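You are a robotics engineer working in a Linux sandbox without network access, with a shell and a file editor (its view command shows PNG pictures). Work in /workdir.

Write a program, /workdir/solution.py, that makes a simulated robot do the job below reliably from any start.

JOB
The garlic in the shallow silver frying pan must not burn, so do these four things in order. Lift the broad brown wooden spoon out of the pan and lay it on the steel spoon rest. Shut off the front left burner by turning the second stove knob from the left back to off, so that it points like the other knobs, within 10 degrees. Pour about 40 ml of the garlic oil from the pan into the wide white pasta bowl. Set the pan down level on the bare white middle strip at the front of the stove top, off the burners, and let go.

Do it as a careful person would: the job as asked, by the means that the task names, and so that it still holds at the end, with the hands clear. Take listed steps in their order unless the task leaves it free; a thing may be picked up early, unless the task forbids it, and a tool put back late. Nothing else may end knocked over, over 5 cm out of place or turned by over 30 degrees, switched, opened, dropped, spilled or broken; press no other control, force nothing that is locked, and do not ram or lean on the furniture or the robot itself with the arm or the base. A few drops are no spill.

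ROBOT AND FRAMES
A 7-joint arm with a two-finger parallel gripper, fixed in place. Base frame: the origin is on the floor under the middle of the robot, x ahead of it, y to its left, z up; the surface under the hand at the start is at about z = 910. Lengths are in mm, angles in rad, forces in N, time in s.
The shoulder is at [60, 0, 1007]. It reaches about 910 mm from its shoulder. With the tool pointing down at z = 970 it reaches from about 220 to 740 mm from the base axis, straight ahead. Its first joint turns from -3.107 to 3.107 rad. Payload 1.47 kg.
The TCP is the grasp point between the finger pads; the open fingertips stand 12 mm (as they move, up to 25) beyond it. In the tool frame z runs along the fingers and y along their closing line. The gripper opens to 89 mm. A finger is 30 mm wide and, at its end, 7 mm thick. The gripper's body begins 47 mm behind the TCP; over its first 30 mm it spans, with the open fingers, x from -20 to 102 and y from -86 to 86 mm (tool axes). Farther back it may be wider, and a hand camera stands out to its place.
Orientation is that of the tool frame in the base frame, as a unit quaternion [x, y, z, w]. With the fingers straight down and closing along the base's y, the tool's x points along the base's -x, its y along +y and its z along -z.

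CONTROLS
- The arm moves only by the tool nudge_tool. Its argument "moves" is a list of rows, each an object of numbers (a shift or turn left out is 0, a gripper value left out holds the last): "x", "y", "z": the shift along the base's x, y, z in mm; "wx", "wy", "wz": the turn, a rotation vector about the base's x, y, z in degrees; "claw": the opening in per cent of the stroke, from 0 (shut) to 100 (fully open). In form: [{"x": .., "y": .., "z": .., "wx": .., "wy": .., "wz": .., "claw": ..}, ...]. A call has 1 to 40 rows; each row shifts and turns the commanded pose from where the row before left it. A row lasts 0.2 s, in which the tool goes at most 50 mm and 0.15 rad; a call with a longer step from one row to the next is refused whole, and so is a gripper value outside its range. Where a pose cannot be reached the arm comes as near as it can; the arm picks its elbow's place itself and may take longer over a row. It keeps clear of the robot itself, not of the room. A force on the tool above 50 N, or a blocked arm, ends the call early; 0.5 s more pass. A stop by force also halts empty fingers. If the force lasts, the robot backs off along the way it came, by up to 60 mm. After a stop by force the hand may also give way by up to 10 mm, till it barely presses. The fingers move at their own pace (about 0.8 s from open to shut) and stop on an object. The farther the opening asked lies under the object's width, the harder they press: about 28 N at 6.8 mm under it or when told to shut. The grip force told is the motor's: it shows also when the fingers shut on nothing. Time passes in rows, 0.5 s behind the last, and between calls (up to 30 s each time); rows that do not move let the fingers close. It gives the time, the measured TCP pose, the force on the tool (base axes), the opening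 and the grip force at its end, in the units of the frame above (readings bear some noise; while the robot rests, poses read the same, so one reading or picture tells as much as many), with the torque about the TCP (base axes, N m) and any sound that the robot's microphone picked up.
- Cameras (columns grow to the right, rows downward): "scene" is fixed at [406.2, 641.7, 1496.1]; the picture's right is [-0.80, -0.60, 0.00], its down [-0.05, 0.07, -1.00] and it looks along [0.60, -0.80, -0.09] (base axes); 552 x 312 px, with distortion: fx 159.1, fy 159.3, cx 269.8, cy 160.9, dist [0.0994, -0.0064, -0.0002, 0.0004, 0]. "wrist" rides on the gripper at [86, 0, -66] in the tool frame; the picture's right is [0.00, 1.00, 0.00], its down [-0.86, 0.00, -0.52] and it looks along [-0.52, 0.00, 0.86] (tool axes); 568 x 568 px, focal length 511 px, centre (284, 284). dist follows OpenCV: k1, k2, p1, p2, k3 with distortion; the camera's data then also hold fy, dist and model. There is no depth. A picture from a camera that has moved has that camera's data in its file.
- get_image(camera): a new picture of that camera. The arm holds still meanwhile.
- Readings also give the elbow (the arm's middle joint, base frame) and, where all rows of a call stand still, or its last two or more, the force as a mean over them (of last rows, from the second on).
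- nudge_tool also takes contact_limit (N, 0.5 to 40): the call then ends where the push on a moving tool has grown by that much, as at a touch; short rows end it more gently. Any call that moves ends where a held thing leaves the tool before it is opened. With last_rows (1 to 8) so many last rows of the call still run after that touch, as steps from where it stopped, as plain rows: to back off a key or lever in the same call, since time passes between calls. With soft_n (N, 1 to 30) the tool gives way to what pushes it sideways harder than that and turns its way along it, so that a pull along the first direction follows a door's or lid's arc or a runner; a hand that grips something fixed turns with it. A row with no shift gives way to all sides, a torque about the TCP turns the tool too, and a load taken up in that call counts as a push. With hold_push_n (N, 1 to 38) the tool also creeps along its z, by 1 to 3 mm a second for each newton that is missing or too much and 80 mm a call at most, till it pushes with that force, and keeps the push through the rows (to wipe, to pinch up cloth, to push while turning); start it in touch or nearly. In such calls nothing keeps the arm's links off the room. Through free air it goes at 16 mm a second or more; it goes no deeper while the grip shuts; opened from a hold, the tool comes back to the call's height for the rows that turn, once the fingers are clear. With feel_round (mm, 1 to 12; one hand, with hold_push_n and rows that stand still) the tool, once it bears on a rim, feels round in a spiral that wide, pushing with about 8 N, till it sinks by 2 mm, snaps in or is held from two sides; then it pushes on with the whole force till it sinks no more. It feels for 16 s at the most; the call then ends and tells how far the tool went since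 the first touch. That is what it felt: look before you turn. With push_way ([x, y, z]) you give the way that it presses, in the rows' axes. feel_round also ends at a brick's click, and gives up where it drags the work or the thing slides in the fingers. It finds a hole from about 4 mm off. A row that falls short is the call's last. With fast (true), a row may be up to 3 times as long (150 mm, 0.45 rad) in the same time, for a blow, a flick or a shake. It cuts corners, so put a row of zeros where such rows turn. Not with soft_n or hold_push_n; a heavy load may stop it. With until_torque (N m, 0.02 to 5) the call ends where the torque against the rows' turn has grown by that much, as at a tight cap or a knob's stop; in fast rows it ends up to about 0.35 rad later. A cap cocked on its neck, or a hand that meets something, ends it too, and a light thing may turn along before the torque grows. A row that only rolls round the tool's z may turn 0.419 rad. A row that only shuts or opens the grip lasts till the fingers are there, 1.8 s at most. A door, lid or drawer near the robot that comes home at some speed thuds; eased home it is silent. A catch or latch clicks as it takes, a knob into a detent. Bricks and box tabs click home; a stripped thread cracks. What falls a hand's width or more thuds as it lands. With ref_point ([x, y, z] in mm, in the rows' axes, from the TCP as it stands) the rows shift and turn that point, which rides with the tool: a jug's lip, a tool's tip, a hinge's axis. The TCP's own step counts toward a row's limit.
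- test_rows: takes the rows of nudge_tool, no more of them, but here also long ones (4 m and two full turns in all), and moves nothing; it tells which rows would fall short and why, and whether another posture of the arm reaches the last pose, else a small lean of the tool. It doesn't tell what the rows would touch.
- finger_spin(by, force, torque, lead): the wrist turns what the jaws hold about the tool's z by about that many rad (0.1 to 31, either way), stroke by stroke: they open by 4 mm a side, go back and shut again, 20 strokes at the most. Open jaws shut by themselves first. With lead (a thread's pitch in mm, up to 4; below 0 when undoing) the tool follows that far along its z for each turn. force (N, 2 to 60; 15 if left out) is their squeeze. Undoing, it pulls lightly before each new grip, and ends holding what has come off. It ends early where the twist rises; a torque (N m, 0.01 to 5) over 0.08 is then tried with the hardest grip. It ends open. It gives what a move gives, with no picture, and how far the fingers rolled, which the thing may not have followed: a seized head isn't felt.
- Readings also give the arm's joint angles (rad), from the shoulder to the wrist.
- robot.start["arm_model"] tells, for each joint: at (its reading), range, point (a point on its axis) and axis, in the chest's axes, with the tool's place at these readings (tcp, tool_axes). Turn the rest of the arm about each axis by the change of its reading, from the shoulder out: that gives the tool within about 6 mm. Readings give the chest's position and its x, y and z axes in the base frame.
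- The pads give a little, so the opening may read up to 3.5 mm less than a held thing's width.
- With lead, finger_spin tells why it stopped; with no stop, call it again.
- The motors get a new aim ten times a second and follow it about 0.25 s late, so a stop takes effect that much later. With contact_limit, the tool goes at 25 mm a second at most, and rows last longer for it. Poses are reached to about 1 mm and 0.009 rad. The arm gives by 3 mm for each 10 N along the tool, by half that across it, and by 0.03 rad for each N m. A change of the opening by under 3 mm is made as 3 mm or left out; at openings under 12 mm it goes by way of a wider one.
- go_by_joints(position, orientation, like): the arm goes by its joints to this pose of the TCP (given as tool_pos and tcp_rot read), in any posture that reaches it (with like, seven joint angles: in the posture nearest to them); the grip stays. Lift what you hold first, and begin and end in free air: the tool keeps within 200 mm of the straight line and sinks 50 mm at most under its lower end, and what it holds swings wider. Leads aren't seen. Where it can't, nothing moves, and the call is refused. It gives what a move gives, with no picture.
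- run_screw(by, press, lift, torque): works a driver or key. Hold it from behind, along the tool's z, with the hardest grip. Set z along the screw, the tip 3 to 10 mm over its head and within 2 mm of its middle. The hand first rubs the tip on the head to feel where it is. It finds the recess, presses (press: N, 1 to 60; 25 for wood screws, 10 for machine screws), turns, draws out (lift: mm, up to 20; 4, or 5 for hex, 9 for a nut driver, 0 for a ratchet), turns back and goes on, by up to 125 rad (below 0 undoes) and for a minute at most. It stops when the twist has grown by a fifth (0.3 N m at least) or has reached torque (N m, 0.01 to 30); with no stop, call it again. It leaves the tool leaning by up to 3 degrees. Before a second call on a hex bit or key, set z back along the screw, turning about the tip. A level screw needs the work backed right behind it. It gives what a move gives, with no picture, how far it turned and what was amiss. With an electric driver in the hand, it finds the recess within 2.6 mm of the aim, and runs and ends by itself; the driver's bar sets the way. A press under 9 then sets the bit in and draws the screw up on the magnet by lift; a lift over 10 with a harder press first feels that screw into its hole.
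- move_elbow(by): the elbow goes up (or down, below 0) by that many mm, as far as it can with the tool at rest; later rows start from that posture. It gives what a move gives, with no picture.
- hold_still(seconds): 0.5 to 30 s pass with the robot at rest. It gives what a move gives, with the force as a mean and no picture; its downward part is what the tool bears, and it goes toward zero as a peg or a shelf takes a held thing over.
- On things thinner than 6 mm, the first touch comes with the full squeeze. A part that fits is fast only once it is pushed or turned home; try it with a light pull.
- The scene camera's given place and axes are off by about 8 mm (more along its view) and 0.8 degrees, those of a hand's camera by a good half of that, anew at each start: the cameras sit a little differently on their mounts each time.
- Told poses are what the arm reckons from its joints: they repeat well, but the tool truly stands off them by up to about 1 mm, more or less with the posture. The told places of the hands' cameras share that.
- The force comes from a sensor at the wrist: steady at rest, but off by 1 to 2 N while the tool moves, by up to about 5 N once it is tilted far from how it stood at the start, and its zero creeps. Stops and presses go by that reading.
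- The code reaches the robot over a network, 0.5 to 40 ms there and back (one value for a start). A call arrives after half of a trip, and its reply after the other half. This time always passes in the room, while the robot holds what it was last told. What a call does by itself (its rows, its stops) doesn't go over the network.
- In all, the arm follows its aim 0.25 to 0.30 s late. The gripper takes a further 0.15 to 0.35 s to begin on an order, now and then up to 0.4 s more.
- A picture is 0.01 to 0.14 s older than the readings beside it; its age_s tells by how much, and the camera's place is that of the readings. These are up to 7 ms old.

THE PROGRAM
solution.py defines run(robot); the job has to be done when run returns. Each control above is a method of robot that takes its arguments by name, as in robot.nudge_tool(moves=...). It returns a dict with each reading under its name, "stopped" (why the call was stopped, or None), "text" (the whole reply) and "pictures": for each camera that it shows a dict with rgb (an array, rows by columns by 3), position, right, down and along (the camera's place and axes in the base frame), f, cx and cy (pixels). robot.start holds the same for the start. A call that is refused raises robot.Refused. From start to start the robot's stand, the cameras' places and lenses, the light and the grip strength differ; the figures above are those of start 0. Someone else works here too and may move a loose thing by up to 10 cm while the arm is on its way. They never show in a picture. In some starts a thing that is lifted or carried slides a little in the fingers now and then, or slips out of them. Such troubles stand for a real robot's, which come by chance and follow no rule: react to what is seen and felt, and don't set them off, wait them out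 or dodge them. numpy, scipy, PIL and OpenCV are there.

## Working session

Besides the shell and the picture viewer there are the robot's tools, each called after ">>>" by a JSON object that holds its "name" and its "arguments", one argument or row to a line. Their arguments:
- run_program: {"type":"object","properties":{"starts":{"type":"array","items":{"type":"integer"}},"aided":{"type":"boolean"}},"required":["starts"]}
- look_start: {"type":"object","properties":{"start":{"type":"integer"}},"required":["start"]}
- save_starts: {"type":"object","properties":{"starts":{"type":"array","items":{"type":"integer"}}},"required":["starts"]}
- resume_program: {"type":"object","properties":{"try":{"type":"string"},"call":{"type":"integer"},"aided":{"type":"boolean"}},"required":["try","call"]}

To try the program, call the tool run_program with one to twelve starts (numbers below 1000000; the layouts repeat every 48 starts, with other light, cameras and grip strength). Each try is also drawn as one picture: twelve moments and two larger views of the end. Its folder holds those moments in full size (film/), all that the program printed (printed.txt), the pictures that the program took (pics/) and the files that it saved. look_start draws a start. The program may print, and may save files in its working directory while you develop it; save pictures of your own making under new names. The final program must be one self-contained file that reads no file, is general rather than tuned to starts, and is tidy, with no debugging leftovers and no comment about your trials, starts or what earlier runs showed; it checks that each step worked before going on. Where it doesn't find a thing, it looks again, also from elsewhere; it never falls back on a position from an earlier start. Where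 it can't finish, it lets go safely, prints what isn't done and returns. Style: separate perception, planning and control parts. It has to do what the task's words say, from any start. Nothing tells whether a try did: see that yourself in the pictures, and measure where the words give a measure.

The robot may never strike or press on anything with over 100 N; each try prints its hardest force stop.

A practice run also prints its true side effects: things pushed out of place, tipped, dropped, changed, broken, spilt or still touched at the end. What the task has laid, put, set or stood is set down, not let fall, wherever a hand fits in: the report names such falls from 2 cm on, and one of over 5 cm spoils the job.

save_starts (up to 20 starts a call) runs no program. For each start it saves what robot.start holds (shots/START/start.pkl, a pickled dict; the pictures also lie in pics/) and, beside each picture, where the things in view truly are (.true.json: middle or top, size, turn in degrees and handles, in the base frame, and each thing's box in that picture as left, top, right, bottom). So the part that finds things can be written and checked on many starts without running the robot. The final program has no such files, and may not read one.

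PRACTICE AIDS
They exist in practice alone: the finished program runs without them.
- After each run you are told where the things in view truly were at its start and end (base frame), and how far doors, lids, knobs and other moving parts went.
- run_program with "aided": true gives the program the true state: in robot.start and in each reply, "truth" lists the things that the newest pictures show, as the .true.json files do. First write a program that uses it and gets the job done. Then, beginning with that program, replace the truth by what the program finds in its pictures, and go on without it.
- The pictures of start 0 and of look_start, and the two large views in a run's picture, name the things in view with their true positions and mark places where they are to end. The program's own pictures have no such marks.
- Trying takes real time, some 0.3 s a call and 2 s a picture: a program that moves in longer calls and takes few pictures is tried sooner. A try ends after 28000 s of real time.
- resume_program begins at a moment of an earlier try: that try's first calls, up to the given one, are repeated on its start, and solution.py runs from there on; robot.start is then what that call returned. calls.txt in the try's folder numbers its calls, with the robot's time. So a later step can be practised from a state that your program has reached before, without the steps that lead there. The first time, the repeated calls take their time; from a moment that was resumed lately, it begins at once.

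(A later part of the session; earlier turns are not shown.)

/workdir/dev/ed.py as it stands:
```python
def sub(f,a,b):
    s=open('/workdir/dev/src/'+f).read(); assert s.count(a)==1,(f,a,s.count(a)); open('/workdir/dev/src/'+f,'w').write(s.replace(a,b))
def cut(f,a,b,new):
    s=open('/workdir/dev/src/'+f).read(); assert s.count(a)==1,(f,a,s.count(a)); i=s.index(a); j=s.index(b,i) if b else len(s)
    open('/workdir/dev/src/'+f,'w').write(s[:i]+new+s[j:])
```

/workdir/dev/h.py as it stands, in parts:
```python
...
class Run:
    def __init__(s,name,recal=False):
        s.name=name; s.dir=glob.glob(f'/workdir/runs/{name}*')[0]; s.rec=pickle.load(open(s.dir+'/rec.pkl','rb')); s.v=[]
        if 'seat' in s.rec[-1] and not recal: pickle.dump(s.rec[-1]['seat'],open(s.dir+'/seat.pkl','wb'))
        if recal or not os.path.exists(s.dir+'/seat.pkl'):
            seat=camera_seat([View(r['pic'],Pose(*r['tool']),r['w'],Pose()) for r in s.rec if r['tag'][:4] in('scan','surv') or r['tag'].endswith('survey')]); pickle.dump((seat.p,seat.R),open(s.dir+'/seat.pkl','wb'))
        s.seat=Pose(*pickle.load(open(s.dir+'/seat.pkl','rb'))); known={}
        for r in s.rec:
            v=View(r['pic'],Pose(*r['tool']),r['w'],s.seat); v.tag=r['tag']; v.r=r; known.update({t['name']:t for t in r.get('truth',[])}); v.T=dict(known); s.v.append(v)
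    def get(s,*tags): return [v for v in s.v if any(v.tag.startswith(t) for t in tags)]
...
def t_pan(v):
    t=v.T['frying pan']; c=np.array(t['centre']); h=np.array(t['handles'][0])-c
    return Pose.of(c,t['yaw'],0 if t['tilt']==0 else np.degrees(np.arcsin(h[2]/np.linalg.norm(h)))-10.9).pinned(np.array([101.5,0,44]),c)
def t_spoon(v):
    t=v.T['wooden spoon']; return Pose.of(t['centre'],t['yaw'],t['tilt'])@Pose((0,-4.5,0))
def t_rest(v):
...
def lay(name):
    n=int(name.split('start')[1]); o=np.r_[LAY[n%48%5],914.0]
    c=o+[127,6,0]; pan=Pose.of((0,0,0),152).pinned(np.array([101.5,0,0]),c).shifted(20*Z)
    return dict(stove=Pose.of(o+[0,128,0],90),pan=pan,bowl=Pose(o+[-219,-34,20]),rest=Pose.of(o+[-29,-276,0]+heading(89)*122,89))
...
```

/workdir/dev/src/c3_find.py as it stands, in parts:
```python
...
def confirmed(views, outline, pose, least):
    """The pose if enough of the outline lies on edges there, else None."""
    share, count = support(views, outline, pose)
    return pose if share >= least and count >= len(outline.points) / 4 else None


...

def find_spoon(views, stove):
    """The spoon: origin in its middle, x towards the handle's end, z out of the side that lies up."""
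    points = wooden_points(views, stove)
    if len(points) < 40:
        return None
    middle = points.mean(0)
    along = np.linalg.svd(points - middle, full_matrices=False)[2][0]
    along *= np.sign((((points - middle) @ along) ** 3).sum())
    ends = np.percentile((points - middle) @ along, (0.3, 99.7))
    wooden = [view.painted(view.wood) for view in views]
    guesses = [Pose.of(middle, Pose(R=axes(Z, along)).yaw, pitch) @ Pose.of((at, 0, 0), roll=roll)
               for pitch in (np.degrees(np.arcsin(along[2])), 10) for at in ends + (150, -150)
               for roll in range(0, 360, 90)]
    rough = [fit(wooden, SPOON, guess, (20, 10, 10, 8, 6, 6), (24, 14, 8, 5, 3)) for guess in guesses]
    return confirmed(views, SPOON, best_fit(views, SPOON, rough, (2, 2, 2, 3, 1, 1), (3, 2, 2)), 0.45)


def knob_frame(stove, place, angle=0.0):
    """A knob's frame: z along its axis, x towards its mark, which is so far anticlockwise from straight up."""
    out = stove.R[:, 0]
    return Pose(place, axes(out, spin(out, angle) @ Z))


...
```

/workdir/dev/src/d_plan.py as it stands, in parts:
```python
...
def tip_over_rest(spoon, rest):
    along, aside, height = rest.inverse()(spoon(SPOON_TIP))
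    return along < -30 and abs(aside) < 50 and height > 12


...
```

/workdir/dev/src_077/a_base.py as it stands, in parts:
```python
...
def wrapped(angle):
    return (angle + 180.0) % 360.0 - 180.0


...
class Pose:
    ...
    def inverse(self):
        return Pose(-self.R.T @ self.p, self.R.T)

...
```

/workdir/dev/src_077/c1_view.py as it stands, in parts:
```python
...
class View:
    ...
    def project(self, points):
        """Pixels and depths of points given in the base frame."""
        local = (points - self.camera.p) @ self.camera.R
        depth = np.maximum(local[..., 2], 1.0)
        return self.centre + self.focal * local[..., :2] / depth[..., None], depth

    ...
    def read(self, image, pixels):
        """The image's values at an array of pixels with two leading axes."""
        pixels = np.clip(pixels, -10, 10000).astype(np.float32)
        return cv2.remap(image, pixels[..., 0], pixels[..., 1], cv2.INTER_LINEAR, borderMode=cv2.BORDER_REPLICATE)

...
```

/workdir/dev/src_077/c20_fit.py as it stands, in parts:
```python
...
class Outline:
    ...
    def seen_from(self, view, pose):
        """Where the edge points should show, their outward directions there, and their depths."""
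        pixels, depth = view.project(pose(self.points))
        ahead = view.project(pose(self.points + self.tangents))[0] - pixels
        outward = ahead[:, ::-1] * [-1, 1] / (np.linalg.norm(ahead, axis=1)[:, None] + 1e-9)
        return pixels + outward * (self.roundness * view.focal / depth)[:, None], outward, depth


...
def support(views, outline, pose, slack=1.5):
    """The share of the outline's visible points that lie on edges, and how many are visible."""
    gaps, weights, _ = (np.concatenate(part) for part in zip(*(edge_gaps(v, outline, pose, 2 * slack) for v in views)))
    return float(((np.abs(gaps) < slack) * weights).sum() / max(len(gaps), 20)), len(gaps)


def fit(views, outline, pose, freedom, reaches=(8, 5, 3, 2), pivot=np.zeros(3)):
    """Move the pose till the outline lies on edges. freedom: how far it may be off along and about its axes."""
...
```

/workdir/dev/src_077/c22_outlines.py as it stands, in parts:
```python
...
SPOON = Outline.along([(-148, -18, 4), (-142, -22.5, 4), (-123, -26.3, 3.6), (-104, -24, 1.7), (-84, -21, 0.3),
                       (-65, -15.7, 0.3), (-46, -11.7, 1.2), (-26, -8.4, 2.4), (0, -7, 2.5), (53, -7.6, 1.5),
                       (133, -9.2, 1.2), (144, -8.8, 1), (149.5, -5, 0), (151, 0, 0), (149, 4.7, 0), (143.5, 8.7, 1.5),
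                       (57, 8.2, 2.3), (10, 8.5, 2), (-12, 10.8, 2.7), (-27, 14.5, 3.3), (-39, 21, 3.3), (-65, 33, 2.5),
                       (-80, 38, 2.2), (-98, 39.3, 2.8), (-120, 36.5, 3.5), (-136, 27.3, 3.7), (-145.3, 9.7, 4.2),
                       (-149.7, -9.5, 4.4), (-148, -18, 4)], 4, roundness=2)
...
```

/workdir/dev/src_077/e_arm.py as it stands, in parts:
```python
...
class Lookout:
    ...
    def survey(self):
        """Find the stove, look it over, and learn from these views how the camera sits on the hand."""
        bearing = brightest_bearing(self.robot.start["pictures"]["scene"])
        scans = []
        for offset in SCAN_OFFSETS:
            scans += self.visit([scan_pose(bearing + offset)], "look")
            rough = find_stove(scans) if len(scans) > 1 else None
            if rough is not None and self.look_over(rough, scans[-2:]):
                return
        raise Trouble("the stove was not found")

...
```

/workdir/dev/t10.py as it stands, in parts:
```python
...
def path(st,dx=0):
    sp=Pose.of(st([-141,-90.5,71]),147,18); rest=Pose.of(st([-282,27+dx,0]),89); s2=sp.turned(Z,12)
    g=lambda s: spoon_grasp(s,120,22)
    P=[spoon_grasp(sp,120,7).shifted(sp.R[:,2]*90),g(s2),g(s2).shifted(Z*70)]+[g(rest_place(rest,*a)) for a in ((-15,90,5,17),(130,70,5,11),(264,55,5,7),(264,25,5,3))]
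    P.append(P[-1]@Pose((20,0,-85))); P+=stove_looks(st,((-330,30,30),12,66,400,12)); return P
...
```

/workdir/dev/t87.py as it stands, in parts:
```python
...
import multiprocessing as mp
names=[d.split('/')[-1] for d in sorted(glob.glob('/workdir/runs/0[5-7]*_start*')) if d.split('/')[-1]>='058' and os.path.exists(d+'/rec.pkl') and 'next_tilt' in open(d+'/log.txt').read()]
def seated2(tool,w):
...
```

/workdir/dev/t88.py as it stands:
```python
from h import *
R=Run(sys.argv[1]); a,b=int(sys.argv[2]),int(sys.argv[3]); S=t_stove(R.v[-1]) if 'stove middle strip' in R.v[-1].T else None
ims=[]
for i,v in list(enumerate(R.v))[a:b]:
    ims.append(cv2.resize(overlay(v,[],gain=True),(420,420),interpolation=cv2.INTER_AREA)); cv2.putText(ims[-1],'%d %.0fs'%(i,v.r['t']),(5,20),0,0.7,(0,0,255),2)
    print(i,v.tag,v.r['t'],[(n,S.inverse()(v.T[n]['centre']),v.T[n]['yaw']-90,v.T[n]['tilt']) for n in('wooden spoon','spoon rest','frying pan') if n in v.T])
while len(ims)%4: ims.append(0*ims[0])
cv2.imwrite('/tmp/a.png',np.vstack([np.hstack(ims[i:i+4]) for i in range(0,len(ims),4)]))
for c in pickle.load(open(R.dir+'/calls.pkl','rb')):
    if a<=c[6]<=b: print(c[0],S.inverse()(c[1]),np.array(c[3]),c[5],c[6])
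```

View /tmp/a.png

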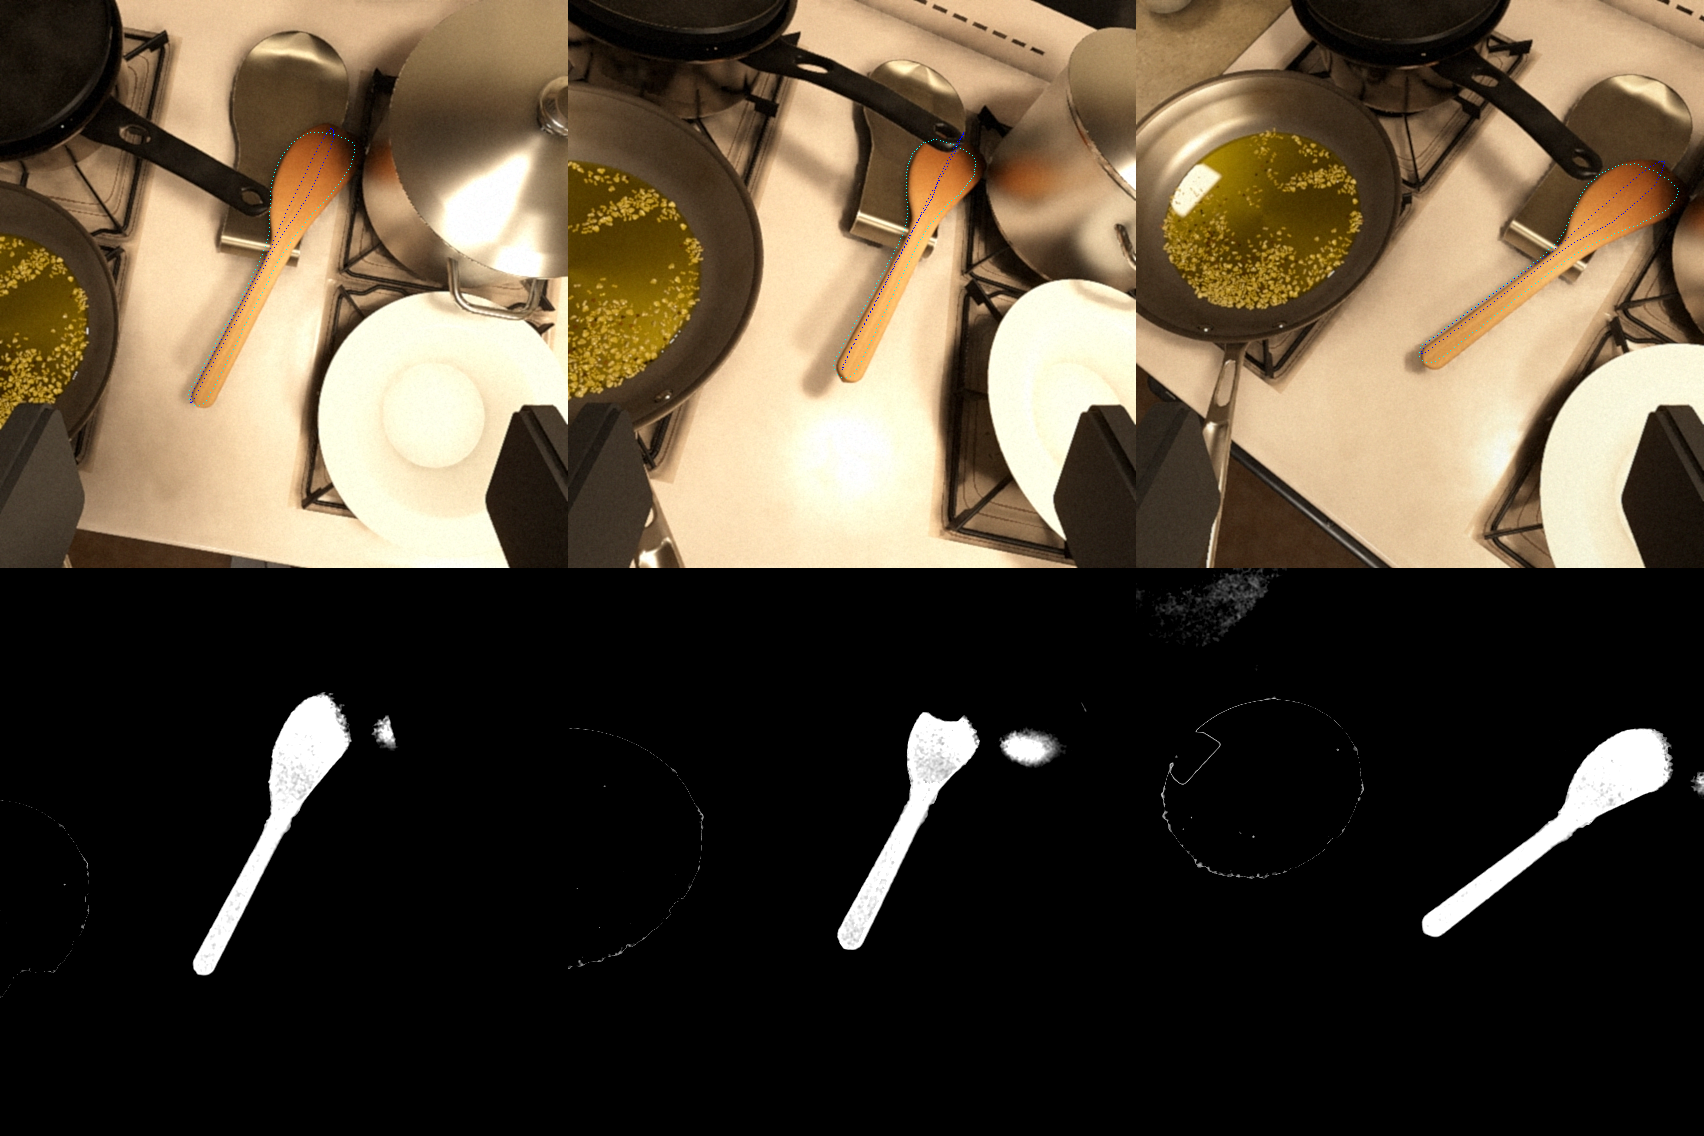

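```bash
cd /workdir/dev; python3 - <<'E'
from ed import *
sub('c3_find.py','''def find_spoon(views, stove):''','''def wood_overlap(view, spoon):
    """How well the spoon's silhouette and what looks wooden in the view agree, from 0 to 1."""
    corners = np.clip(view.project(spoon(SPOON.points))[0], -999, 9999).astype(np.int32)
    inside, wood = cv2.fillPoly(np.zeros(view.wood.shape, np.uint8), [corners], 1) > 0, view.wood > 0.5
    return (inside & wood).sum() / max((inside | wood).sum(), 1)


def find_spoon(views, stove):''')
cut('c3_find.py','''    rough = [fit(wooden, SPOON, guess''','\n\n\ndef knob_frame','''    rough = [fit(wooden, SPOON, guess, (20, 10, 10, 8, 6, 6), (24, 14, 8, 5, 3)) for guess in guesses]
    spoon = max((fit(views, SPOON, pose, (2, 2, 2, 3, 1, 1), (3, 2, 2)) for pose in rough),
                key=lambda pose: support(views, SPOON, pose)[0] + np.mean([wood_overlap(v, pose) for v in views]))
    return confirmed(views, SPOON, spoon, 0.45)''')
sub('d_plan.py','abs(aside) < 50 and height > 12','abs(aside) < 75 and height > 12')
E
cat > t94.py <<'E'
from h import *
import h
old={}; exec(open('src_077/c3_find.py').read().replace('def find_spoon','def find_spoon_old').split('def find_spoon_old')[1].split('def knob_frame')[0].join(['def find_spoon_old','']),h.__dict__)
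def show(tag,V,S):
    T=V[-1].T.get('wooden spoon'); out=[]
    for f in (h.find_spoon_old,h.find_spoon):
        t=time.process_time(); sp=f(V,S)
        out.append('None' if sp is None else '%s yaw %.1f lean %.0f sup %.2f iou %.2f t %.2f'%(sp([0,4.5,0])-T['centre'] if T else sp.p,wrapped(sp.yaw-(T['yaw'] if T else 0)),sp.lean,support(V,SPOON,sp)[0],np.mean([wood_overlap(v,sp) for v in V]),time.process_time()-t))
    print(tag,T and T['tilt'],' | '.join(out),flush=True)
for d in sorted(glob.glob('/workdir/runs/0[5-8]*')):
    if not os.path.exists(d+'/rec.pkl') or not os.path.exists(d+'/log.txt'): continue
    name=d.split('/')[-1]; L=open(d+'/log.txt').read().splitlines()
    idx=[int(l.split()[1][1:]) for l in L if ' find_spoon ' in l]
    if not idx: continue
    R=Run(name); n=int(name.split('start')[1]); S=lay(name)['stove']
    for i in idx[:3]:
        V=R.v[i-4:i+1] if 'look_over' in R.v[i].tag else R.v[i-2:i+1]
        if 'look_over' in R.v[i].tag and int(name[:3]) not in (58,61,65,77,78): continue
        show('%s #%d'%(name,i),V,S)
E
python3 t94.py 2>&1 | cut -c1-200
```

```text
051_start109 #14 18 [ 0.4  1.2 -1.1] yaw 0.6 lean 18 sup 0.80 iou 0.85 t 0.51 | [ 0.4  1.2 -1.1] yaw 0.6 lean 18 sup 0.80 iou 0.85 t 0.70
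058_start112 #6 18 [ 0.1  0.1 -0.4] yaw -0.0 lean 18 sup 0.82 iou 0.73 t 0.72 | [ 0.1  0.1 -0.4] yaw -0.0 lean 18 sup 0.82 iou 0.73 t 0.97
058_start113 #6 18 [ 1.5  1.8 -0.7] yaw 0.3 lean 18 sup 0.80 iou 0.70 t 0.68 | [ 1.5  1.8 -0.7] yaw 0.3 lean 18 sup 0.80 iou 0.70 t 0.93
058_start114 #6 18 [-0.8 -0.2 -0.2] yaw -0.1 lean 18 sup 0.77 iou 0.69 t 0.68 | [-0.8 -0.2 -0.2] yaw -0.1 lean 18 sup 0.77 iou 0.69 t 0.90
058_start115 #6 18 [-0.4 -0.1 -0.2] yaw -0.1 lean 18 sup 0.78 iou 0.68 t 0.65 | [-0.4 -0.1 -0.2] yaw -0.1 lean 18 sup 0.78 iou 0.68 t 0.88
058_start116 #6 18 [ 0.3  0.7 -1.4] yaw 0.0 lean 18 sup 0.75 iou 0.69 t 0.65 | [ 0.3  0.7 -1.4] yaw 0.0 lean 18 sup 0.75 iou 0.69 t 0.89
058_start117 #6 18 [-0.6 -1.3  0.8] yaw 0.1 lean 18 sup 0.72 iou 0.69 t 0.65 | [-0.6 -1.3  0.8] yaw 0.1 lean 18 sup 0.72 iou 0.69 t 0.88
058_start117 #15 15 [-2.1 -0.3  1.5] yaw 0.1 lean 15 sup 0.75 iou 0.85 t 0.51 | [-2.1 -0.3  1.5] yaw 0.1 lean 15 sup 0.75 iou 0.85 t 0.70
058_start118 #6 18 [-0.6 -0.3 -0.8] yaw -0.2 lean 18 sup 0.78 iou 0.70 t 0.65 | [-0.6 -0.3 -0.8] yaw -0.2 lean 18 sup 0.78 iou 0.70 t 0.89
058_start119 #6 18 [ 0.1  0.6 -0.4] yaw 0.1 lean 18 sup 0.84 iou 0.71 t 0.69 | [ 0.1  0.6 -0.4] yaw 0.1 lean 18 sup 0.84 iou 0.71 t 0.90
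059_start111 #15 4 [ 0.8 -6.5 11.2] yaw 2.1 lean 8 sup 0.47 iou 0.60 t 0.48 | [ 0.8 -6.5 11.2] yaw 2.1 lean 8 sup 0.47 iou 0.60 t 0.68
059_start111 #26 4 None | None
059_start112 #15 27 [ 1.7 -0.4 -0. ] yaw -0.6 lean 28 sup 0.72 iou 0.65 t 0.46 | [ 1.7 -0.4 -0. ] yaw -0.6 lean 28 sup 0.72 iou 0.65 t 0.61
059_start112 #23 4 [ 0.5 -1.7 -0.6] yaw 0.0 lean 1 sup 0.68 iou 0.65 t 0.47 | [ 0.5 -1.7 -0.6] yaw 0.0 lean 1 sup 0.68 iou 0.65 t 0.59
059_start113 #16 15 [ 0.6  1.9 -1.5] yaw 0.0 lean 16 sup 0.71 iou 0.76 t 0.44 | [ 0.6  1.9 -1.5] yaw 0.0 lean 16 sup 0.71 iou 0.76 t 0.57
059_start113 #24 7 None | None
059_start114 #16 1 None | None
059_start114 #24 1 None | None
059_start115 #14 18 [-1.1 -0.1 -1.1] yaw 0.0 lean 18 sup 0.83 iou 0.84 t 0.48 | [-1.1 -0.1 -1.1] yaw 0.0 lean 18 sup 0.83 iou 0.84 t 0.68
059_start115 #22 18 [-1.4 -0.2 -0.7] yaw -0.1 lean 18 sup 0.81 iou 0.84 t 0.52 | [-1.4 -0.2 -0.7] yaw -0.1 lean 18 sup 0.81 iou 0.84 t 0.68
060_start111 #15 4 [ 0.2 -7.2 10.8] yaw 2.2 lean 7 sup 0.49 iou 0.58 t 0.47 | [ 0.2 -7.2 10.8] yaw 2.2 lean 7 sup 0.49 iou 0.58 t 0.64
060_start111 #22 4 [ 0.3 -7.4 10.5] yaw 2.3 lean 7 sup 0.47 iou 0.58 t 0.48 | [ 0.3 -7.4 10.5] yaw 2.3 lean 7 sup 0.47 iou 0.58 t 0.64
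060_start112 #15 4 [ 2.  -3.1 -1.1] yaw 0.2 lean 1 sup 0.70 iou 0.65 t 0.45 | [ 2.  -3.1 -1.1] yaw 0.2 lean 1 sup 0.70 iou 0.65 t 0.60
060_start112 #22 4 [ 1.2 -0.8 -1.7] yaw -0.2 lean 2 sup 0.68 iou 0.64 t 0.46 | [ 1.2 -0.8 -1.7] yaw -0.2 lean 2 sup 0.68 iou 0.64 t 0.61
060_start113 #16 15 [ 2.5 91.4 22.9] yaw -179.8 lean 17 sup 0.59 iou 0.36 t 0.44 | [ 2.8 84.1 18.4] yaw -179.6 lean 16 sup 0.57 iou 0.38 t 0.59
060_start114 #16 3 None | None
060_start114 #23 3 None | None
060_start115 #15 4 [-1.  -1.3 -2.3] yaw -0.3 lean 2 sup 0.60 iou 0.75 t 0.48 | [-1.  -1.3 -2.3] yaw -0.3 lean 2 sup 0.60 iou 0.75 t 0.62
060_start115 #22 4 [-1.  -0.5 -1.9] yaw -0.3 lean 2 sup 0.59 iou 0.75 t 0.46 | [-1.  -0.5 -1.9] yaw -0.3 lean 2 sup 0.59 iou 0.75 t 0.62
061_start120 #6 18 [ 1.   1.2 -0.1] yaw 0.3 lean 18 sup 0.79 iou 0.66 t 0.64 | [ 1.   1.2 -0.1] yaw 0.3 lean 18 sup 0.79 iou 0.66 t 0.86
061_start121 #6 18 [-1.1 -0.1 -0.2] yaw -0.1 lean 18 sup 0.77 iou 0.69 t 0.65 | [-1.1 -0.1 -0.2] yaw -0.1 lean 18 sup 0.77 iou 0.69 t 0.88
061_start121 #25 15 [-1.5  0.1 -0.5] yaw 0.0 lean 15 sup 0.78 iou 0.84 t 0.50 | [-1.5  0.1 -0.5] yaw 0.0 lean 15 sup 0.78 iou 0.84 t 0.70
061_start122 #6 18 [-1.3  0.8 -1.7] yaw -0.4 lean 18 sup 0.78 iou 0.69 t 0.74 | [-1.3  0.8 -1.7] yaw -0.4 lean 18 sup 0.78 iou 0.69 t 0.96
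061_start123 #6 18 [-1.1  0.3 -0.8] yaw -0.2 lean 18 sup 0.77 iou 0.69 t 0.71 | [-1.1  0.3 -0.8] yaw -0.2 lean 18 sup 0.77 iou 0.69 t 0.95
061_start124 #6 18 [ 0.   0.5 -0.8] yaw 0.0 lean 18 sup 0.79 iou 0.69 t 0.70 | [ 0.   0.5 -0.8] yaw 0.0 lean 18 sup 0.79 iou 0.69 t 0.98
061_start125 #6 18 [ 1.1  1.6 -0.6] yaw 0.1 lean 18 sup 0.78 iou 0.68 t 0.69 | [ 1.1  1.6 -0.6] yaw 0.1 lean 18 sup 0.78 iou 0.68 t 0.92
061_start126 #6 18 [-1.5 -0.4 -2.5] yaw -0.7 lean 18 sup 0.81 iou 0.69 t 0.69 | [-1.5 -0.4 -2.5] yaw -0.7 lean 18 sup 0.81 iou 0.69 t 0.98
061_start127 #6 18 [1.2 1.8 0.6] yaw -0.1 lean 18 sup 0.75 iou 0.67 t 0.68 | [1.2 1.8 0.6] yaw -0.1 lean 18 sup 0.75 iou 0.67 t 0.93
061_start128 #6 18 [-0.8 -0.4 -2. ] yaw -0.5 lean 18 sup 0.79 iou 0.74 t 0.72 | [-0.8 -0.4 -2. ] yaw -0.5 lean 18 sup 0.79 iou 0.74 t 0.98
061_start129 #6 18 [-0.5 -0.2 -0.7] yaw 0.1 lean 18 sup 0.81 iou 0.68 t 0.69 | [-0.5 -0.2 -0.7] yaw 0.1 lean 18 sup 0.81 iou 0.68 t 0.97
061_start130 #6 18 [ 0.4  0.8 -2. ] yaw 0.0 lean 18 sup 0.78 iou 0.67 t 0.71 | [ 0.4  0.8 -2. ] yaw 0.0 lean 18 sup 0.78 iou 0.67 t 1.00
061_start131 #6 18 [-0.8 -0.5 -1.3] yaw -0.2 lean 18 sup 0.79 iou 0.72 t 0.69 | [-0.8 -0.5 -1.3] yaw -0.2 lean 18 sup 0.79 iou 0.72 t 0.94
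065_start118 #6 18 [-0.4 -1.2  0.1] yaw -0.8 lean 17 sup 0.74 iou 0.70 t 0.70 | [-0.4 -1.2  0.1] yaw -0.8 lean 17 sup 0.74 iou 0.70 t 0.94
065_start119 #6 18 [ 0.   0.3 -0.5] yaw 0.1 lean 18 sup 0.82 iou 0.71 t 0.71 | [ 0.   0.3 -0.6] yaw 0.1 lean 18 sup 0.82 iou 0.71 t 0.98
065_start132 #6 18 [-0.3  0.5 -0. ] yaw -0.5 lean 18 sup 0.72 iou 0.72 t 0.69 | [-0.3  0.5 -0. ] yaw -0.5 lean 18 sup 0.72 iou 0.72 t 0.98
065_start133 #6 18 [-1.1  0.5 -0.7] yaw -0.1 lean 18 sup 0.76 iou 0.67 t 0.70 | [-1.1  0.5 -0.7] yaw -0.1 lean 18 sup 0.76 iou 0.67 t 0.94
065_start134 #6 18 [0.5 0.2 0. ] yaw -0.1 lean 18 sup 0.74 iou 0.68 t 0.68 | [0.5 0.2 0. ] yaw -0.1 lean 18 sup 0.74 iou 0.68 t 0.90
065_start135 #6 18 [-0.7  0.2 -0.4] yaw 0.0 lean 18 sup 0.81 iou 0.69 t 0.69 | [-0.7  0.2 -0.4] yaw 0.0 lean 18 sup 0.81 iou 0.69 t 0.93
065_start136 #6 18 [-0.1 -0.5  0.7] yaw -0.0 lean 17 sup 0.80 iou 0.66 t 0.69 | [-0.2 -0.5  0.7] yaw 0.0 lean 17 sup 0.80 iou 0.66 t 0.96
065_start136 #15 3 [ 0.4 -0.2  1.4] yaw 0.1 lean 4 sup 0.66 iou 0.68 t 0.54 | [ 0.4 -0.2  1.4] yaw 0.1 lean 4 sup 0.66 iou 0.68 t 0.72
065_start136 #22 3 [-0.6  0.6  1. ] yaw -0.1 lean 5 sup 0.64 iou 0.70 t 0.54 | [-0.6  0.6  1. ] yaw -0.1 lean 5 sup 0.64 iou 0.70 t 0.72
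065_start137 #6 18 [0.7 0.5 0.5] yaw 0.0 lean 18 sup 0.75 iou 0.69 t 0.72 | [0.7 0.5 0.5] yaw 0.0 lean 18 sup 0.75 iou 0.69 t 0.93
065_start138 #6 18 [ 0.9 -0.3  2.4] yaw 0.2 lean 18 sup 0.69 iou 0.63 t 0.68 | [ 0.9 -0.3  2.4] yaw 0.2 lean 18 sup 0.69 iou 0.63 t 0.95
065_start139 #6 18 [0.3 0.5 0.4] yaw -0.2 lean 18 sup 0.78 iou 0.69 t 0.71 | [0.3 0.5 0.4] yaw -0.2 lean 18 sup 0.78 iou 0.69 t 0.97
073_start136 #2 3 [-0.4 -0.3  0.6] yaw 0.3 lean 6 sup 0.75 iou 0.80 t 0.53 | [-0.4 -0.3  0.6] yaw 0.3 lean 6 sup 0.75 iou 0.80 t 0.74
075_start136 #2 3 [-0.4 -0.3  0.6] yaw 0.3 lean 6 sup 0.75 iou 0.80 t 0.54 | [-0.4 -0.3  0.6] yaw 0.3 lean 6 sup 0.75 iou 0.80 t 0.76
076_start136 #2 3 [-0.5 -0.5 -0.8] yaw 0.4 lean 6 sup 0.75 iou 0.80 t 0.56 | [-0.5 -0.5 -0.8] yaw 0.4 lean 6 sup 0.75 iou 0.80 t 0.76
077_start140 #6 18 [ 0.2  1.4 -0.3] yaw 0.2 lean 18 sup 0.82 iou 0.68 t 0.71 | [ 0.2  1.4 -0.3] yaw 0.2 lean 18 sup 0.82 iou 0.68 t 0.97
077_start140 #11 15 [ 0.7  0.8 -0.3] yaw 0.7 lean 15 sup 0.80 iou 0.85 t 0.53 | [ 0.6  0.9 -0.3] yaw 0.8 lean 15 sup 0.80 iou 0.85 t 0.74
077_start144 #6 18 [-1.5  0.6 -0.4] yaw -0.3 lean 18 sup 0.73 iou 0.69 t 0.75 | [-1.5  0.6 -0.4] yaw -0.3 lean 18 sup 0.73 iou 0.69 t 0.95
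077_start144 #11 4 [-3.8  1.6 -2.1] yaw 0.1 lean 11 sup 0.62 iou 0.76 t 0.50 | [-3.3  1.5 -1.5] yaw 0.1 lean 8 sup 0.62 iou 0.76 t 0.71
077_start145 #6 18 [-0.7 -0.3 -0.4] yaw -0.0 lean 18 sup 0.76 iou 0.67 t 0.70 | [-0.7 -0.3 -0.4] yaw -0.0 lean 18 sup 0.76 iou 0.67 t 0.95
077_start145 #11 27 [-1.   0.3  0.3] yaw -0.5 lean 27 sup 0.71 iou 0.87 t 0.48 | [-1.   0.3  0.3] yaw -0.5 lean 27 sup 0.71 iou 0.87 t 0.67
077_start145 #14 27 [-1.3  1.7  1.7] yaw -0.5 lean 27 sup 0.69 iou 0.88 t 0.51 | [-1.3  1.7  1.7] yaw -0.5 lean 27 sup 0.69 iou 0.88 t 0.66
077_start146 #6 18 [ 0.7 -0.7 -0.1] yaw 0.1 lean 17 sup 0.81 iou 0.70 t 0.70 | [ 0.7 -0.7 -0.1] yaw 0.1 lean 17 sup 0.81 iou 0.70 t 0.94
077_start146 #11 4 [ 1.3 -1.2 -0.2] yaw 0.2 lean 1 sup 0.72 iou 0.87 t 0.52 | [ 1.3 -1.2 -0.2] yaw 0.2 lean 1 sup 0.72 iou 0.87 t 0.70
077_start146 #14 4 [ 0.9 -1.6  0.7] yaw -0.6 lean 1 sup 0.78 iou 0.88 t 0.51 | [ 0.9 -1.6  0.7] yaw -0.6 lean 1 sup 0.78 iou 0.88 t 0.69
077_start147 #6 18 [ 0.4  1.2 -0.4] yaw 0.2 lean 18 sup 0.79 iou 0.69 t 0.67 | [ 0.4  1.2 -0.4] yaw 0.2 lean 18 sup 0.79 iou 0.69 t 0.92
077_start147 #12 8 [ 1.5 -0.2 -1.5] yaw 0.3 lean 7 sup 0.77 iou 0.85 t 0.52 | [ 1.5 -0.2 -1.5] yaw 0.3 lean 7 sup 0.77 iou 0.85 t 0.70
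078_start144 #6 18 [-1.8  0.5 -0.2] yaw -0.5 lean 18 sup 0.72 iou 0.70 t 0.67 | [-1.8  0.5 -0.2] yaw -0.5 lean 18 sup 0.72 iou 0.70 t 0.94
078_start144 #11 70 [ 60.2 -63.9  16.8] yaw -0.8 lean 160 sup 0.53 iou 0.27 t 0.53 | [-2.3  2.   1.8] yaw 0.3 lean 67 sup 0.72 iou 0.68 t 0.73
078_start144 #14 70 [ 64.9 -75.9   6.5] yaw 0.4 lean 53 sup 0.45 iou 0.28 t 0.56 | [-4.6  4.4  2.5] yaw 0.1 lean 69 sup 0.67 iou 0.63 t 0.73
078_start145 #6 18 [-0.3 -0.7 -0.4] yaw -0.1 lean 18 sup 0.74 iou 0.67 t 0.71 | [-0.3 -0.7 -0.4] yaw -0.1 lean 18 sup 0.74 iou 0.67 t 0.94
078_start146 #6 18 [ 0.9 -1.  -0.6] yaw 0.1 lean 17 sup 0.81 iou 0.69 t 0.68 | [ 0.9 -1.  -0.6] yaw 0.1 lean 17 sup 0.81 iou 0.69 t 0.95
078_start146 #11 4 [ 0.6 -2.6 -0.8] yaw 0.5 lean 1 sup 0.73 iou 0.85 t 0.52 | [ 0.6 -2.6 -0.8] yaw 0.5 lean 1 sup 0.73 iou 0.85 t 0.72
079_start144 #2 70 [ 57.3 -60.3  18.6] yaw -0.7 lean 162 sup 0.52 iou 0.27 t 0.54 | [-4.4  3.5  2.5] yaw -0.1 lean 70 sup 0.67 iou 0.57 t 0.71
079_start144 #5 70 [ 60.2 -64.3  14.3] yaw -0.9 lean 165 sup 0.45 iou 0.28 t 0.52 | [-2.7  2.4  1.8] yaw 0.3 lean 67 sup 0.73 iou 0.65 t 0.71
079_start144 #8 70 [ 58.  -61.6  18.4] yaw -0.9 lean 161 sup 0.49 iou 0.27 t 0.53 | [-2.2  1.8  2.3] yaw 0.4 lean 68 sup 0.71 iou 0.66 t 0.72
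080_start144 #2 70 [ 60.5 -65.4  15.5] yaw -1.3 lean 164 sup 0.47 iou 0.27 t 0.52 | [-3.   2.7  1.7] yaw 0.4 lean 67 sup 0.70 iou 0.68 t 0.70
080_start144 #7 176 [ 1.4 15.4 21.1] yaw -1.2 lean 173 sup 0.48 iou 0.73 t 0.53 | [ 1.4 15.4 21.1] yaw -1.2 lean 173 sup 0.48 iou 0.73 t 0.74
080_start144 #15 176 [ 1.5 14.9 19.7] yaw -1.2 lean 172 sup 0.47 iou 0.72 t 0.51 | [ 1.5 14.9 19.7] yaw -1.2 lean 172 sup 0.47 iou 0.72 t 0.68
```

```bash
cd /workdir/dev; python3 - <<'E'
from ed import *
sub('c20_fit.py','''        return pixels + outward * (self.roundness * view.focal / depth)[:, None], outward, depth''','''        from_above = np.sign((view.camera.p - pose.p) @ pose.R[:, 2])
        return pixels + outward * (from_above * self.roundness * view.focal / depth)[:, None], outward, depth''')
E
sed -i "s/0\[5-8\]\*/0[78]*/" t94.py; python3 t94.py 2>&1 | cut -d'|' -f2 | tail -14; python3 - <<'E'
import sys; sys.path.insert(0,'/workdir/dev')
from h import *
# camera height over the pan frame in held views
R=Run('077_start140')
for v in R.v:
    if 'frying pan' in v.T and v.tag.startswith(('carry<l','carry<g','carry<t','carry<put','lift')) and 30<v.jaw_width<60: print(round(t_pan(v).inverse()(v.camera.p)[2]),end=' ')
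E
python3 build.py cont3 log
```

```text
 [ 0.4  1.2 -0.4] yaw 0.2 lean 18 sup 0.79 iou 0.69 t 0.88
 [ 1.5 -0.2 -1.5] yaw 0.3 lean 7 sup 0.77 iou 0.85 t 0.69
 [-1.8  0.5 -0.2] yaw -0.5 lean 18 sup 0.72 iou 0.70 t 0.86
 [-4.   4.  -2.8] yaw -0.3 lean 69 sup 0.67 iou 0.61 t 0.65
 [-4.2  4.2 -2.6] yaw -0.3 lean 70 sup 0.65 iou 0.60 t 0.66
 [-0.3 -0.7 -0.4] yaw -0.1 lean 18 sup 0.74 iou 0.67 t 0.88
 [ 0.9 -1.  -0.6] yaw 0.1 lean 17 sup 0.81 iou 0.69 t 0.88
 [ 0.6 -2.6 -0.8] yaw 0.5 lean 1 sup 0.73 iou 0.85 t 0.64
 [-3.5  3.6 -2.8] yaw -0.1 lean 69 sup 0.64 iou 0.61 t 0.65
 [-3.7  2.9  1.6] yaw -0.2 lean 70 sup 0.68 iou 0.57 t 0.64
 [-3.   3.1 -2.9] yaw -0.1 lean 69 sup 0.66 iou 0.62 t 0.65
 [-3.3  3.3 -3.1] yaw -0.1 lean 69 sup 0.65 iou 0.61 t 0.65
 [-3.2 -0.2  1.7] yaw -0.8 lean 175 sup 0.78 iou 0.80 t 0.66
 [-3.2 -0.1  2.6] yaw -0.8 lean 176 sup 0.78 iou 0.78 t 0.66
149 113 122 122 121 121 119 115 116 116 113 121 116 1604 lines
```

>>> {"name": "resume_program", "arguments": {
  "try": "078_start144",
  "call": 32,
  "aided": true
}}

```text
start 144: the program ran to its end; ended at 218 s after 117 calls; force stops 0; side effects: spoon rest was pushed out of place; picture: runs/081_start144/film.png
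truly, at the start (base frame, mm): wooden spoon middle [369.0, -452.0, 985.0], turned 147.0 degrees; spoon rest middle [252.0, -711.0, 930.0], turned -91.0 degrees; front left burner knob middle [485.0, -303.0, 838.0], turned to 90.0 degrees (shut 0.0, open 165.0); frying pan middle [408.0, -429.0, 978.0], turned 152.0 degrees; pasta bowl middle [62.0, -469.0, 956.0], turned 180.0 degrees; stove middle strip top [281.0, -435.0, 914.0], turned 180.0 degrees; burner grate middle [62.0, -472.0, 922.0], turned 180.0 degrees; stock pot lid middle [62.0, -699.0, 1094.0], turned -90.0 degrees; front right burner knob middle [81.0, -303.0, 838.0], turned to 0.0 degrees (shut 0.0, open 165.0); stock pot middle [62.0, -699.0, 1003.0], turned -90.0 degrees; burner grate middle [62.0, -696.0, 922.0], turned 0.0 degrees
truly, at the end (base frame, mm): wooden spoon middle [254.0, -713.0, 949.0], turned 91.0 degrees; spoon rest middle [254.0, -797.0, 930.0], turned -89.0 degrees; front left burner knob middle [485.0, -303.0, 838.0], turned to -0.0 degrees (shut 0.0, open 165.0); frying pan middle [434.0, -396.0, 978.0], turned 127.0 degrees; pasta bowl middle [62.0, -469.0, 956.0], turned 180.0 degrees; stove middle strip top [281.0, -435.0, 914.0], turned 180.0 degrees; stock pot lid middle [62.0, -699.0, 1094.0], turned -90.0 degrees; stock pot middle [62.0, -699.0, 1003.0], turned -90.0 degrees; burner grate middle [62.0, -696.0, 922.0], turned 0.0 degrees; saucepan middle [425.0, -684.0, 993.0], turned 155.0 degrees; cast iron griddle middle [552.0, -699.0, 1027.0], turned 30.0 degrees; burner grate middle [62.0, -472.0, 922.0], turned 180.0 degrees; burner grate middle [500.0, -696.0, 922.0], turned 0.0 degrees; burner grate middle [500.0, -472.0, 922.0], turned 180.0 degrees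; oven knob middle [283.0, -303.0, 838.0], turned to 0.0 degrees (shut 0.0, open 265.0)
truly, parts that move: front left burner knob turns from 0 (shut) to 165 (open) degrees: 90 at the start, -0 to 90 on the way, -0 at the end; front right burner knob turns from 0 (shut) to 165 (open) degrees: 0 at the start, 0 to 0 on the way, 0 at the end; oven knob turns from 0 (shut) to 265 (open) degrees: 0 at the start, 0 to 0 on the way, 0 at the end; back right burner knob turns from 0 (shut) to 165 (open) degrees: 0 at the start, 0 to 0 on the way, 0 at the end; back left burner knob turns from 0 (shut) to 165 (open) degrees: 0 at the start, 0 to 0 on the way, 0 at the end; oven door turns from 0 (shut) to 88 (open) degrees: -0 at the start, -0 to -0 on the way, -0 at the end
Trouble: the spoon is not where it was laid
Trouble: stopped in row 8: the held thing left the tool; the commanded pose is now the measured one
Done: the knob points -2 degrees from off
Trouble: the fingers missed the spoon
Trouble: the arm does not reach its goal
Not done: laying the spoon on its rest
Not done: pouring the oil
Not done: setting the pan on the strip
```

```bash
cd /workdir/dev; cut -c1-170 ../runs/081_start144/log.txt | grep -v "find_bowl\|find_pan\|knob" | sed -n 1,40p; python3 t88.py 081_start144 7 27 | cut -c1-130 | awk 'NR<=20 && NR%3==0 || NR>20' | head -60
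```

```text
49.8 #2 find_spoon SPOON 0.64/0.45 440 OK [ 264.7 -410.4  937.2] 131.9 -5.9 69.2 w 88.8 fz 0.6
49.8 #2 find_rest REST 0.66/0.35 318 OK [ 251.6 -590.1  914. ] 88.8 0.0 0.0 w 88.8 fz 0.6
70.1 STOP stopped in row 3: the force on the tool changed by as much as was aske [ 0.3  0.2 -0.4]
77.8 #4 find_rest REST 0.50/0.35 149 OK [ 254.2 -664.7  914. ] 89.6 0.0 0.0 w 88.8 fz -0.1
77.8 #4 spoon_near SPOON 0.27/0.40 328 NO [ 262.7 -598.4  995.7] 93.7 -19.9 68.2 w 88.8 fz -0.1
83.8 #7 find_spoon SPOON 0.86/0.45 492 OK [ 237.8 -569.5  938.9] 78.0 -7.6 171.2 w 88.8 fz 0.3
83.8 #7 find_rest REST 0.44/0.35 224 OK [ 254.5 -664.5  914. ] 89.7 0.0 0.0 w 88.8 fz 0.3
102.4 STOP stopped in row 5: the force on the tool changed by as much as was aske [-0.1  0.1  0.8]
105.5 STOP stopped in row 8: the held thing left the tool; the commanded pose is  [ 0.1 -0.2  0.6]
131.1 STOP stopped in row 19: the torque grew by the amount asked; the commanded  [ 0.   0.7 -0.6]
144.4 #19 find_spoon SPOON 0.85/0.45 492 OK [ 239.2 -625.7  943.2] 81.9 -9.5 170.4 w 88.8 fz 0.2
144.4 #19 find_rest REST 0.41/0.35 195 OK [ 253.5 -661.6  914. ] 90.5 0.0 0.0 w 88.8 fz 0.2
162.0 STOP stopped in row 3: the force on the tool changed by as much as was aske [0.1 0.4 0.3]
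175.9 #27 find_spoon SPOON 0.85/0.45 492 OK [ 260.4 -572.7  938. ] 82.8 -7.2 172.2 w 88.8 fz 0.0
175.9 #27 find_rest REST 0.47/0.35 225 OK [ 245.6 -662.2  914. ] 93.2 0.0 0.0 w 88.8 fz 0.0
194.5 STOP stopped in row 5: the force on the tool changed by as much as was aske [0.  0.5 0.9]
209.0 #34 find_rest REST 0.56/0.35 169 OK [ 248.9 -676.   914. ] 90.7 0.0 0.0 w 88.8 fz 0.0
209.0 #34 spoon_near SPOON 0.68/0.40 328 OK [ 247.1 -715.6  938.3] 90.5 3.8 175.6 w 88.8 fz 0.0
217.6 joints [-1.8 -1.  -1.   0.4 -2.   0.3 -1.1] [0.9 0.9 0.8 2.8 0.7 1.9 2.8]
9 visit<find 88.8 [('wooden spoon', array([-263.,   35.,   22.]), -12.0, 173), ('spoon rest', array([-490.,   27.,   16.]), -179.0
12 visit<find 95.5 [('wooden spoon', array([-263.,   35.,   22.]), -12.0, 173), ('spoon rest', array([-490.,   27.,   16.]), -179.
15 shut_off<persist 122.1 [('wooden spoon', array([-319.,   33.,   27.]), -8.0, 172), ('spoon rest', array([-490.,   27.,   16.]),
18 visit<find 142.1 [('wooden spoon', array([-319.,   33.,   27.]), -8.0, 172), ('spoon rest', array([-490.,   27.,   16.]), -179.
21 visit<find 149.5 [('wooden spoon', array([-319.,   33.,   27.]), -8.0, 172), ('spoon rest', array([-490.,   27.,   16.]), -179.
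24 visit<find 156.2 [('wooden spoon', array([-319.,   33.,   27.]), -8.0, 172), ('spoon rest', array([-490.,   27.,   16.]), -179.
83.8 [-67.2  48.6 352.8] [ 0.  -0.3  0.3] 88.8 7
87.0 [-124.2  119.4  371.9] [-0.4 -0.1  0.2] 88.8 8
88.8 [-191.7   49.9  302.9] [ 0.4 -0.1  0.3] 88.8 9
91.3 [  36.9 -111.9  290. ] [-0.3 -0.1 -0.2] 88.8 10
93.5 [-70.3 -60.5 362.4] [ 0.1 -0.3  0.2] 88.8 11
95.5 [-140.2   70.9  276.2] [0.1 0.2 0.6] 88.8 12
100.5 [-119.2   12.2   41.7] [0.4 0.6 0.2] 31.9 13
102.4 [-119.7   13.6   28.7] [-0.1  0.1  0.8] 32.4 13
103.5 [-119.8   13.6   29.1] [-0.1 -0.4  1.7] 22.1 13
105.5 [-230.9   24.6   73.6] [ 0.1 -0.2  0.6] 0.0 13
106.8 [-231.    24.6   73.5] [0.3 0.2 0.7] 41.5 13
108.6 [-207.4   23.5  157.6] [0.3 0.3 0.1] 41.5 13
110.6 [-168.4   23.7  218. ] [0.3 0.3 0.3] 88.8 13
112.2 [-167.9   23.8  310. ] [ 0.8  0.  -0.1] 88.8 13
115.8 [ 244.7 -194.   310. ] [-0.3 -0.4  0. ] 88.8 13
118.0 [ 244.9 -194.5   80.6] [-0.2 -0.1  0.1] 88.8 13
120.0 [ 125.6 -163.   -41.1] [-0.2 -0.2 -0.1] 88.8 14
122.1 [  85.1 -204.7  -76. ] [ 0.1  0.1 -0.4] 26.9 15
123.6 [  55.  -203.6  -74.6] [-0.1 -0.2 -0.4] 26.9 16
125.5 [  31.3 -203.8  -75.4] [ 0.5  0.2 -0.7] 26.9 16
126.9 [  31.2 -204.   -75.9] [ 0.4 -0.7 -0.4] 9.6 16
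131.1 [  31.3 -204.   -75.4] [ 0.   0.7 -0.6] 9.6 16
132.5 [  31.3 -204.   -75.5] [-0.3  0.3 -0.5] 31.7 16
134.1 [ 121.6 -204.3  -75.6] [ 0.  -0.3 -1. ] 31.7 16
137.2 [ 141.  -204.   310.3] [ 0.  -0.3 -1. ] 88.8 17
139.8 [-178.6   60.   422. ] [ 0.3 -0.1  0.1] 88.8 17
142.1 [-32.1 -59.4 297.2] [ 0.  -0.2 -0.1] 88.8 18
144.4 [-67.8  49.5 353.3] [ 0.1 -0.5  0.2] 88.8 19
147.7 [-124.4  119.1  372.2] [ 0.4  0.2 -0.4] 88.8 20
149.5 [-191.6   49.7  302.3] [ 0.1 -0.4 -0.1] 88.8 21
151.9 [  36.9 -111.   289.8] [ 0.2 -0.3  0.2] 88.8 22
154.2 [-70.4 -60.2 362.2] [ 0.3 -0.2 -0.2] 88.8 23
156.2 [-139.7   70.8  276.9] [ 0.6 -0.4  0.4] 88.8 24
161.0 [-174.2   21.1   43.6] [0.5 0.  1.2] 32.4 25
162.0 [-174.4   20.7   41.9] [0.1 0.4 0.3] 31.9 25
163.4 [-175.    21.2   44.5] [ 0.5 -0.9  2.5] 0.0 25
164.8 [-174.7   21.4   43.2] [-0.2 -0.1  1.6] 42.0 25
166.6 [-136.    16.4  120.7] [-0.1 -0.2 -0.1] 42.0 25
168.0 [-95.9  15.5 181.6] [ 0.3  0.  -0.2] 88.8 25
169.8 [-95.8  15.9 310.2] [0.5 0.1 0.1] 88.8 25
171.3 [-179.4   59.6  421.1] [ 0.6 -0.1 -0.3] 88.8 25
173.5 [-32.2 -59.3 298. ] [ 0.  -0.4 -0.1] 88.8 26
175.9 [-67.7  49.6 352.6] [ 0.2 -0.3  0. ] 88.8 27
```

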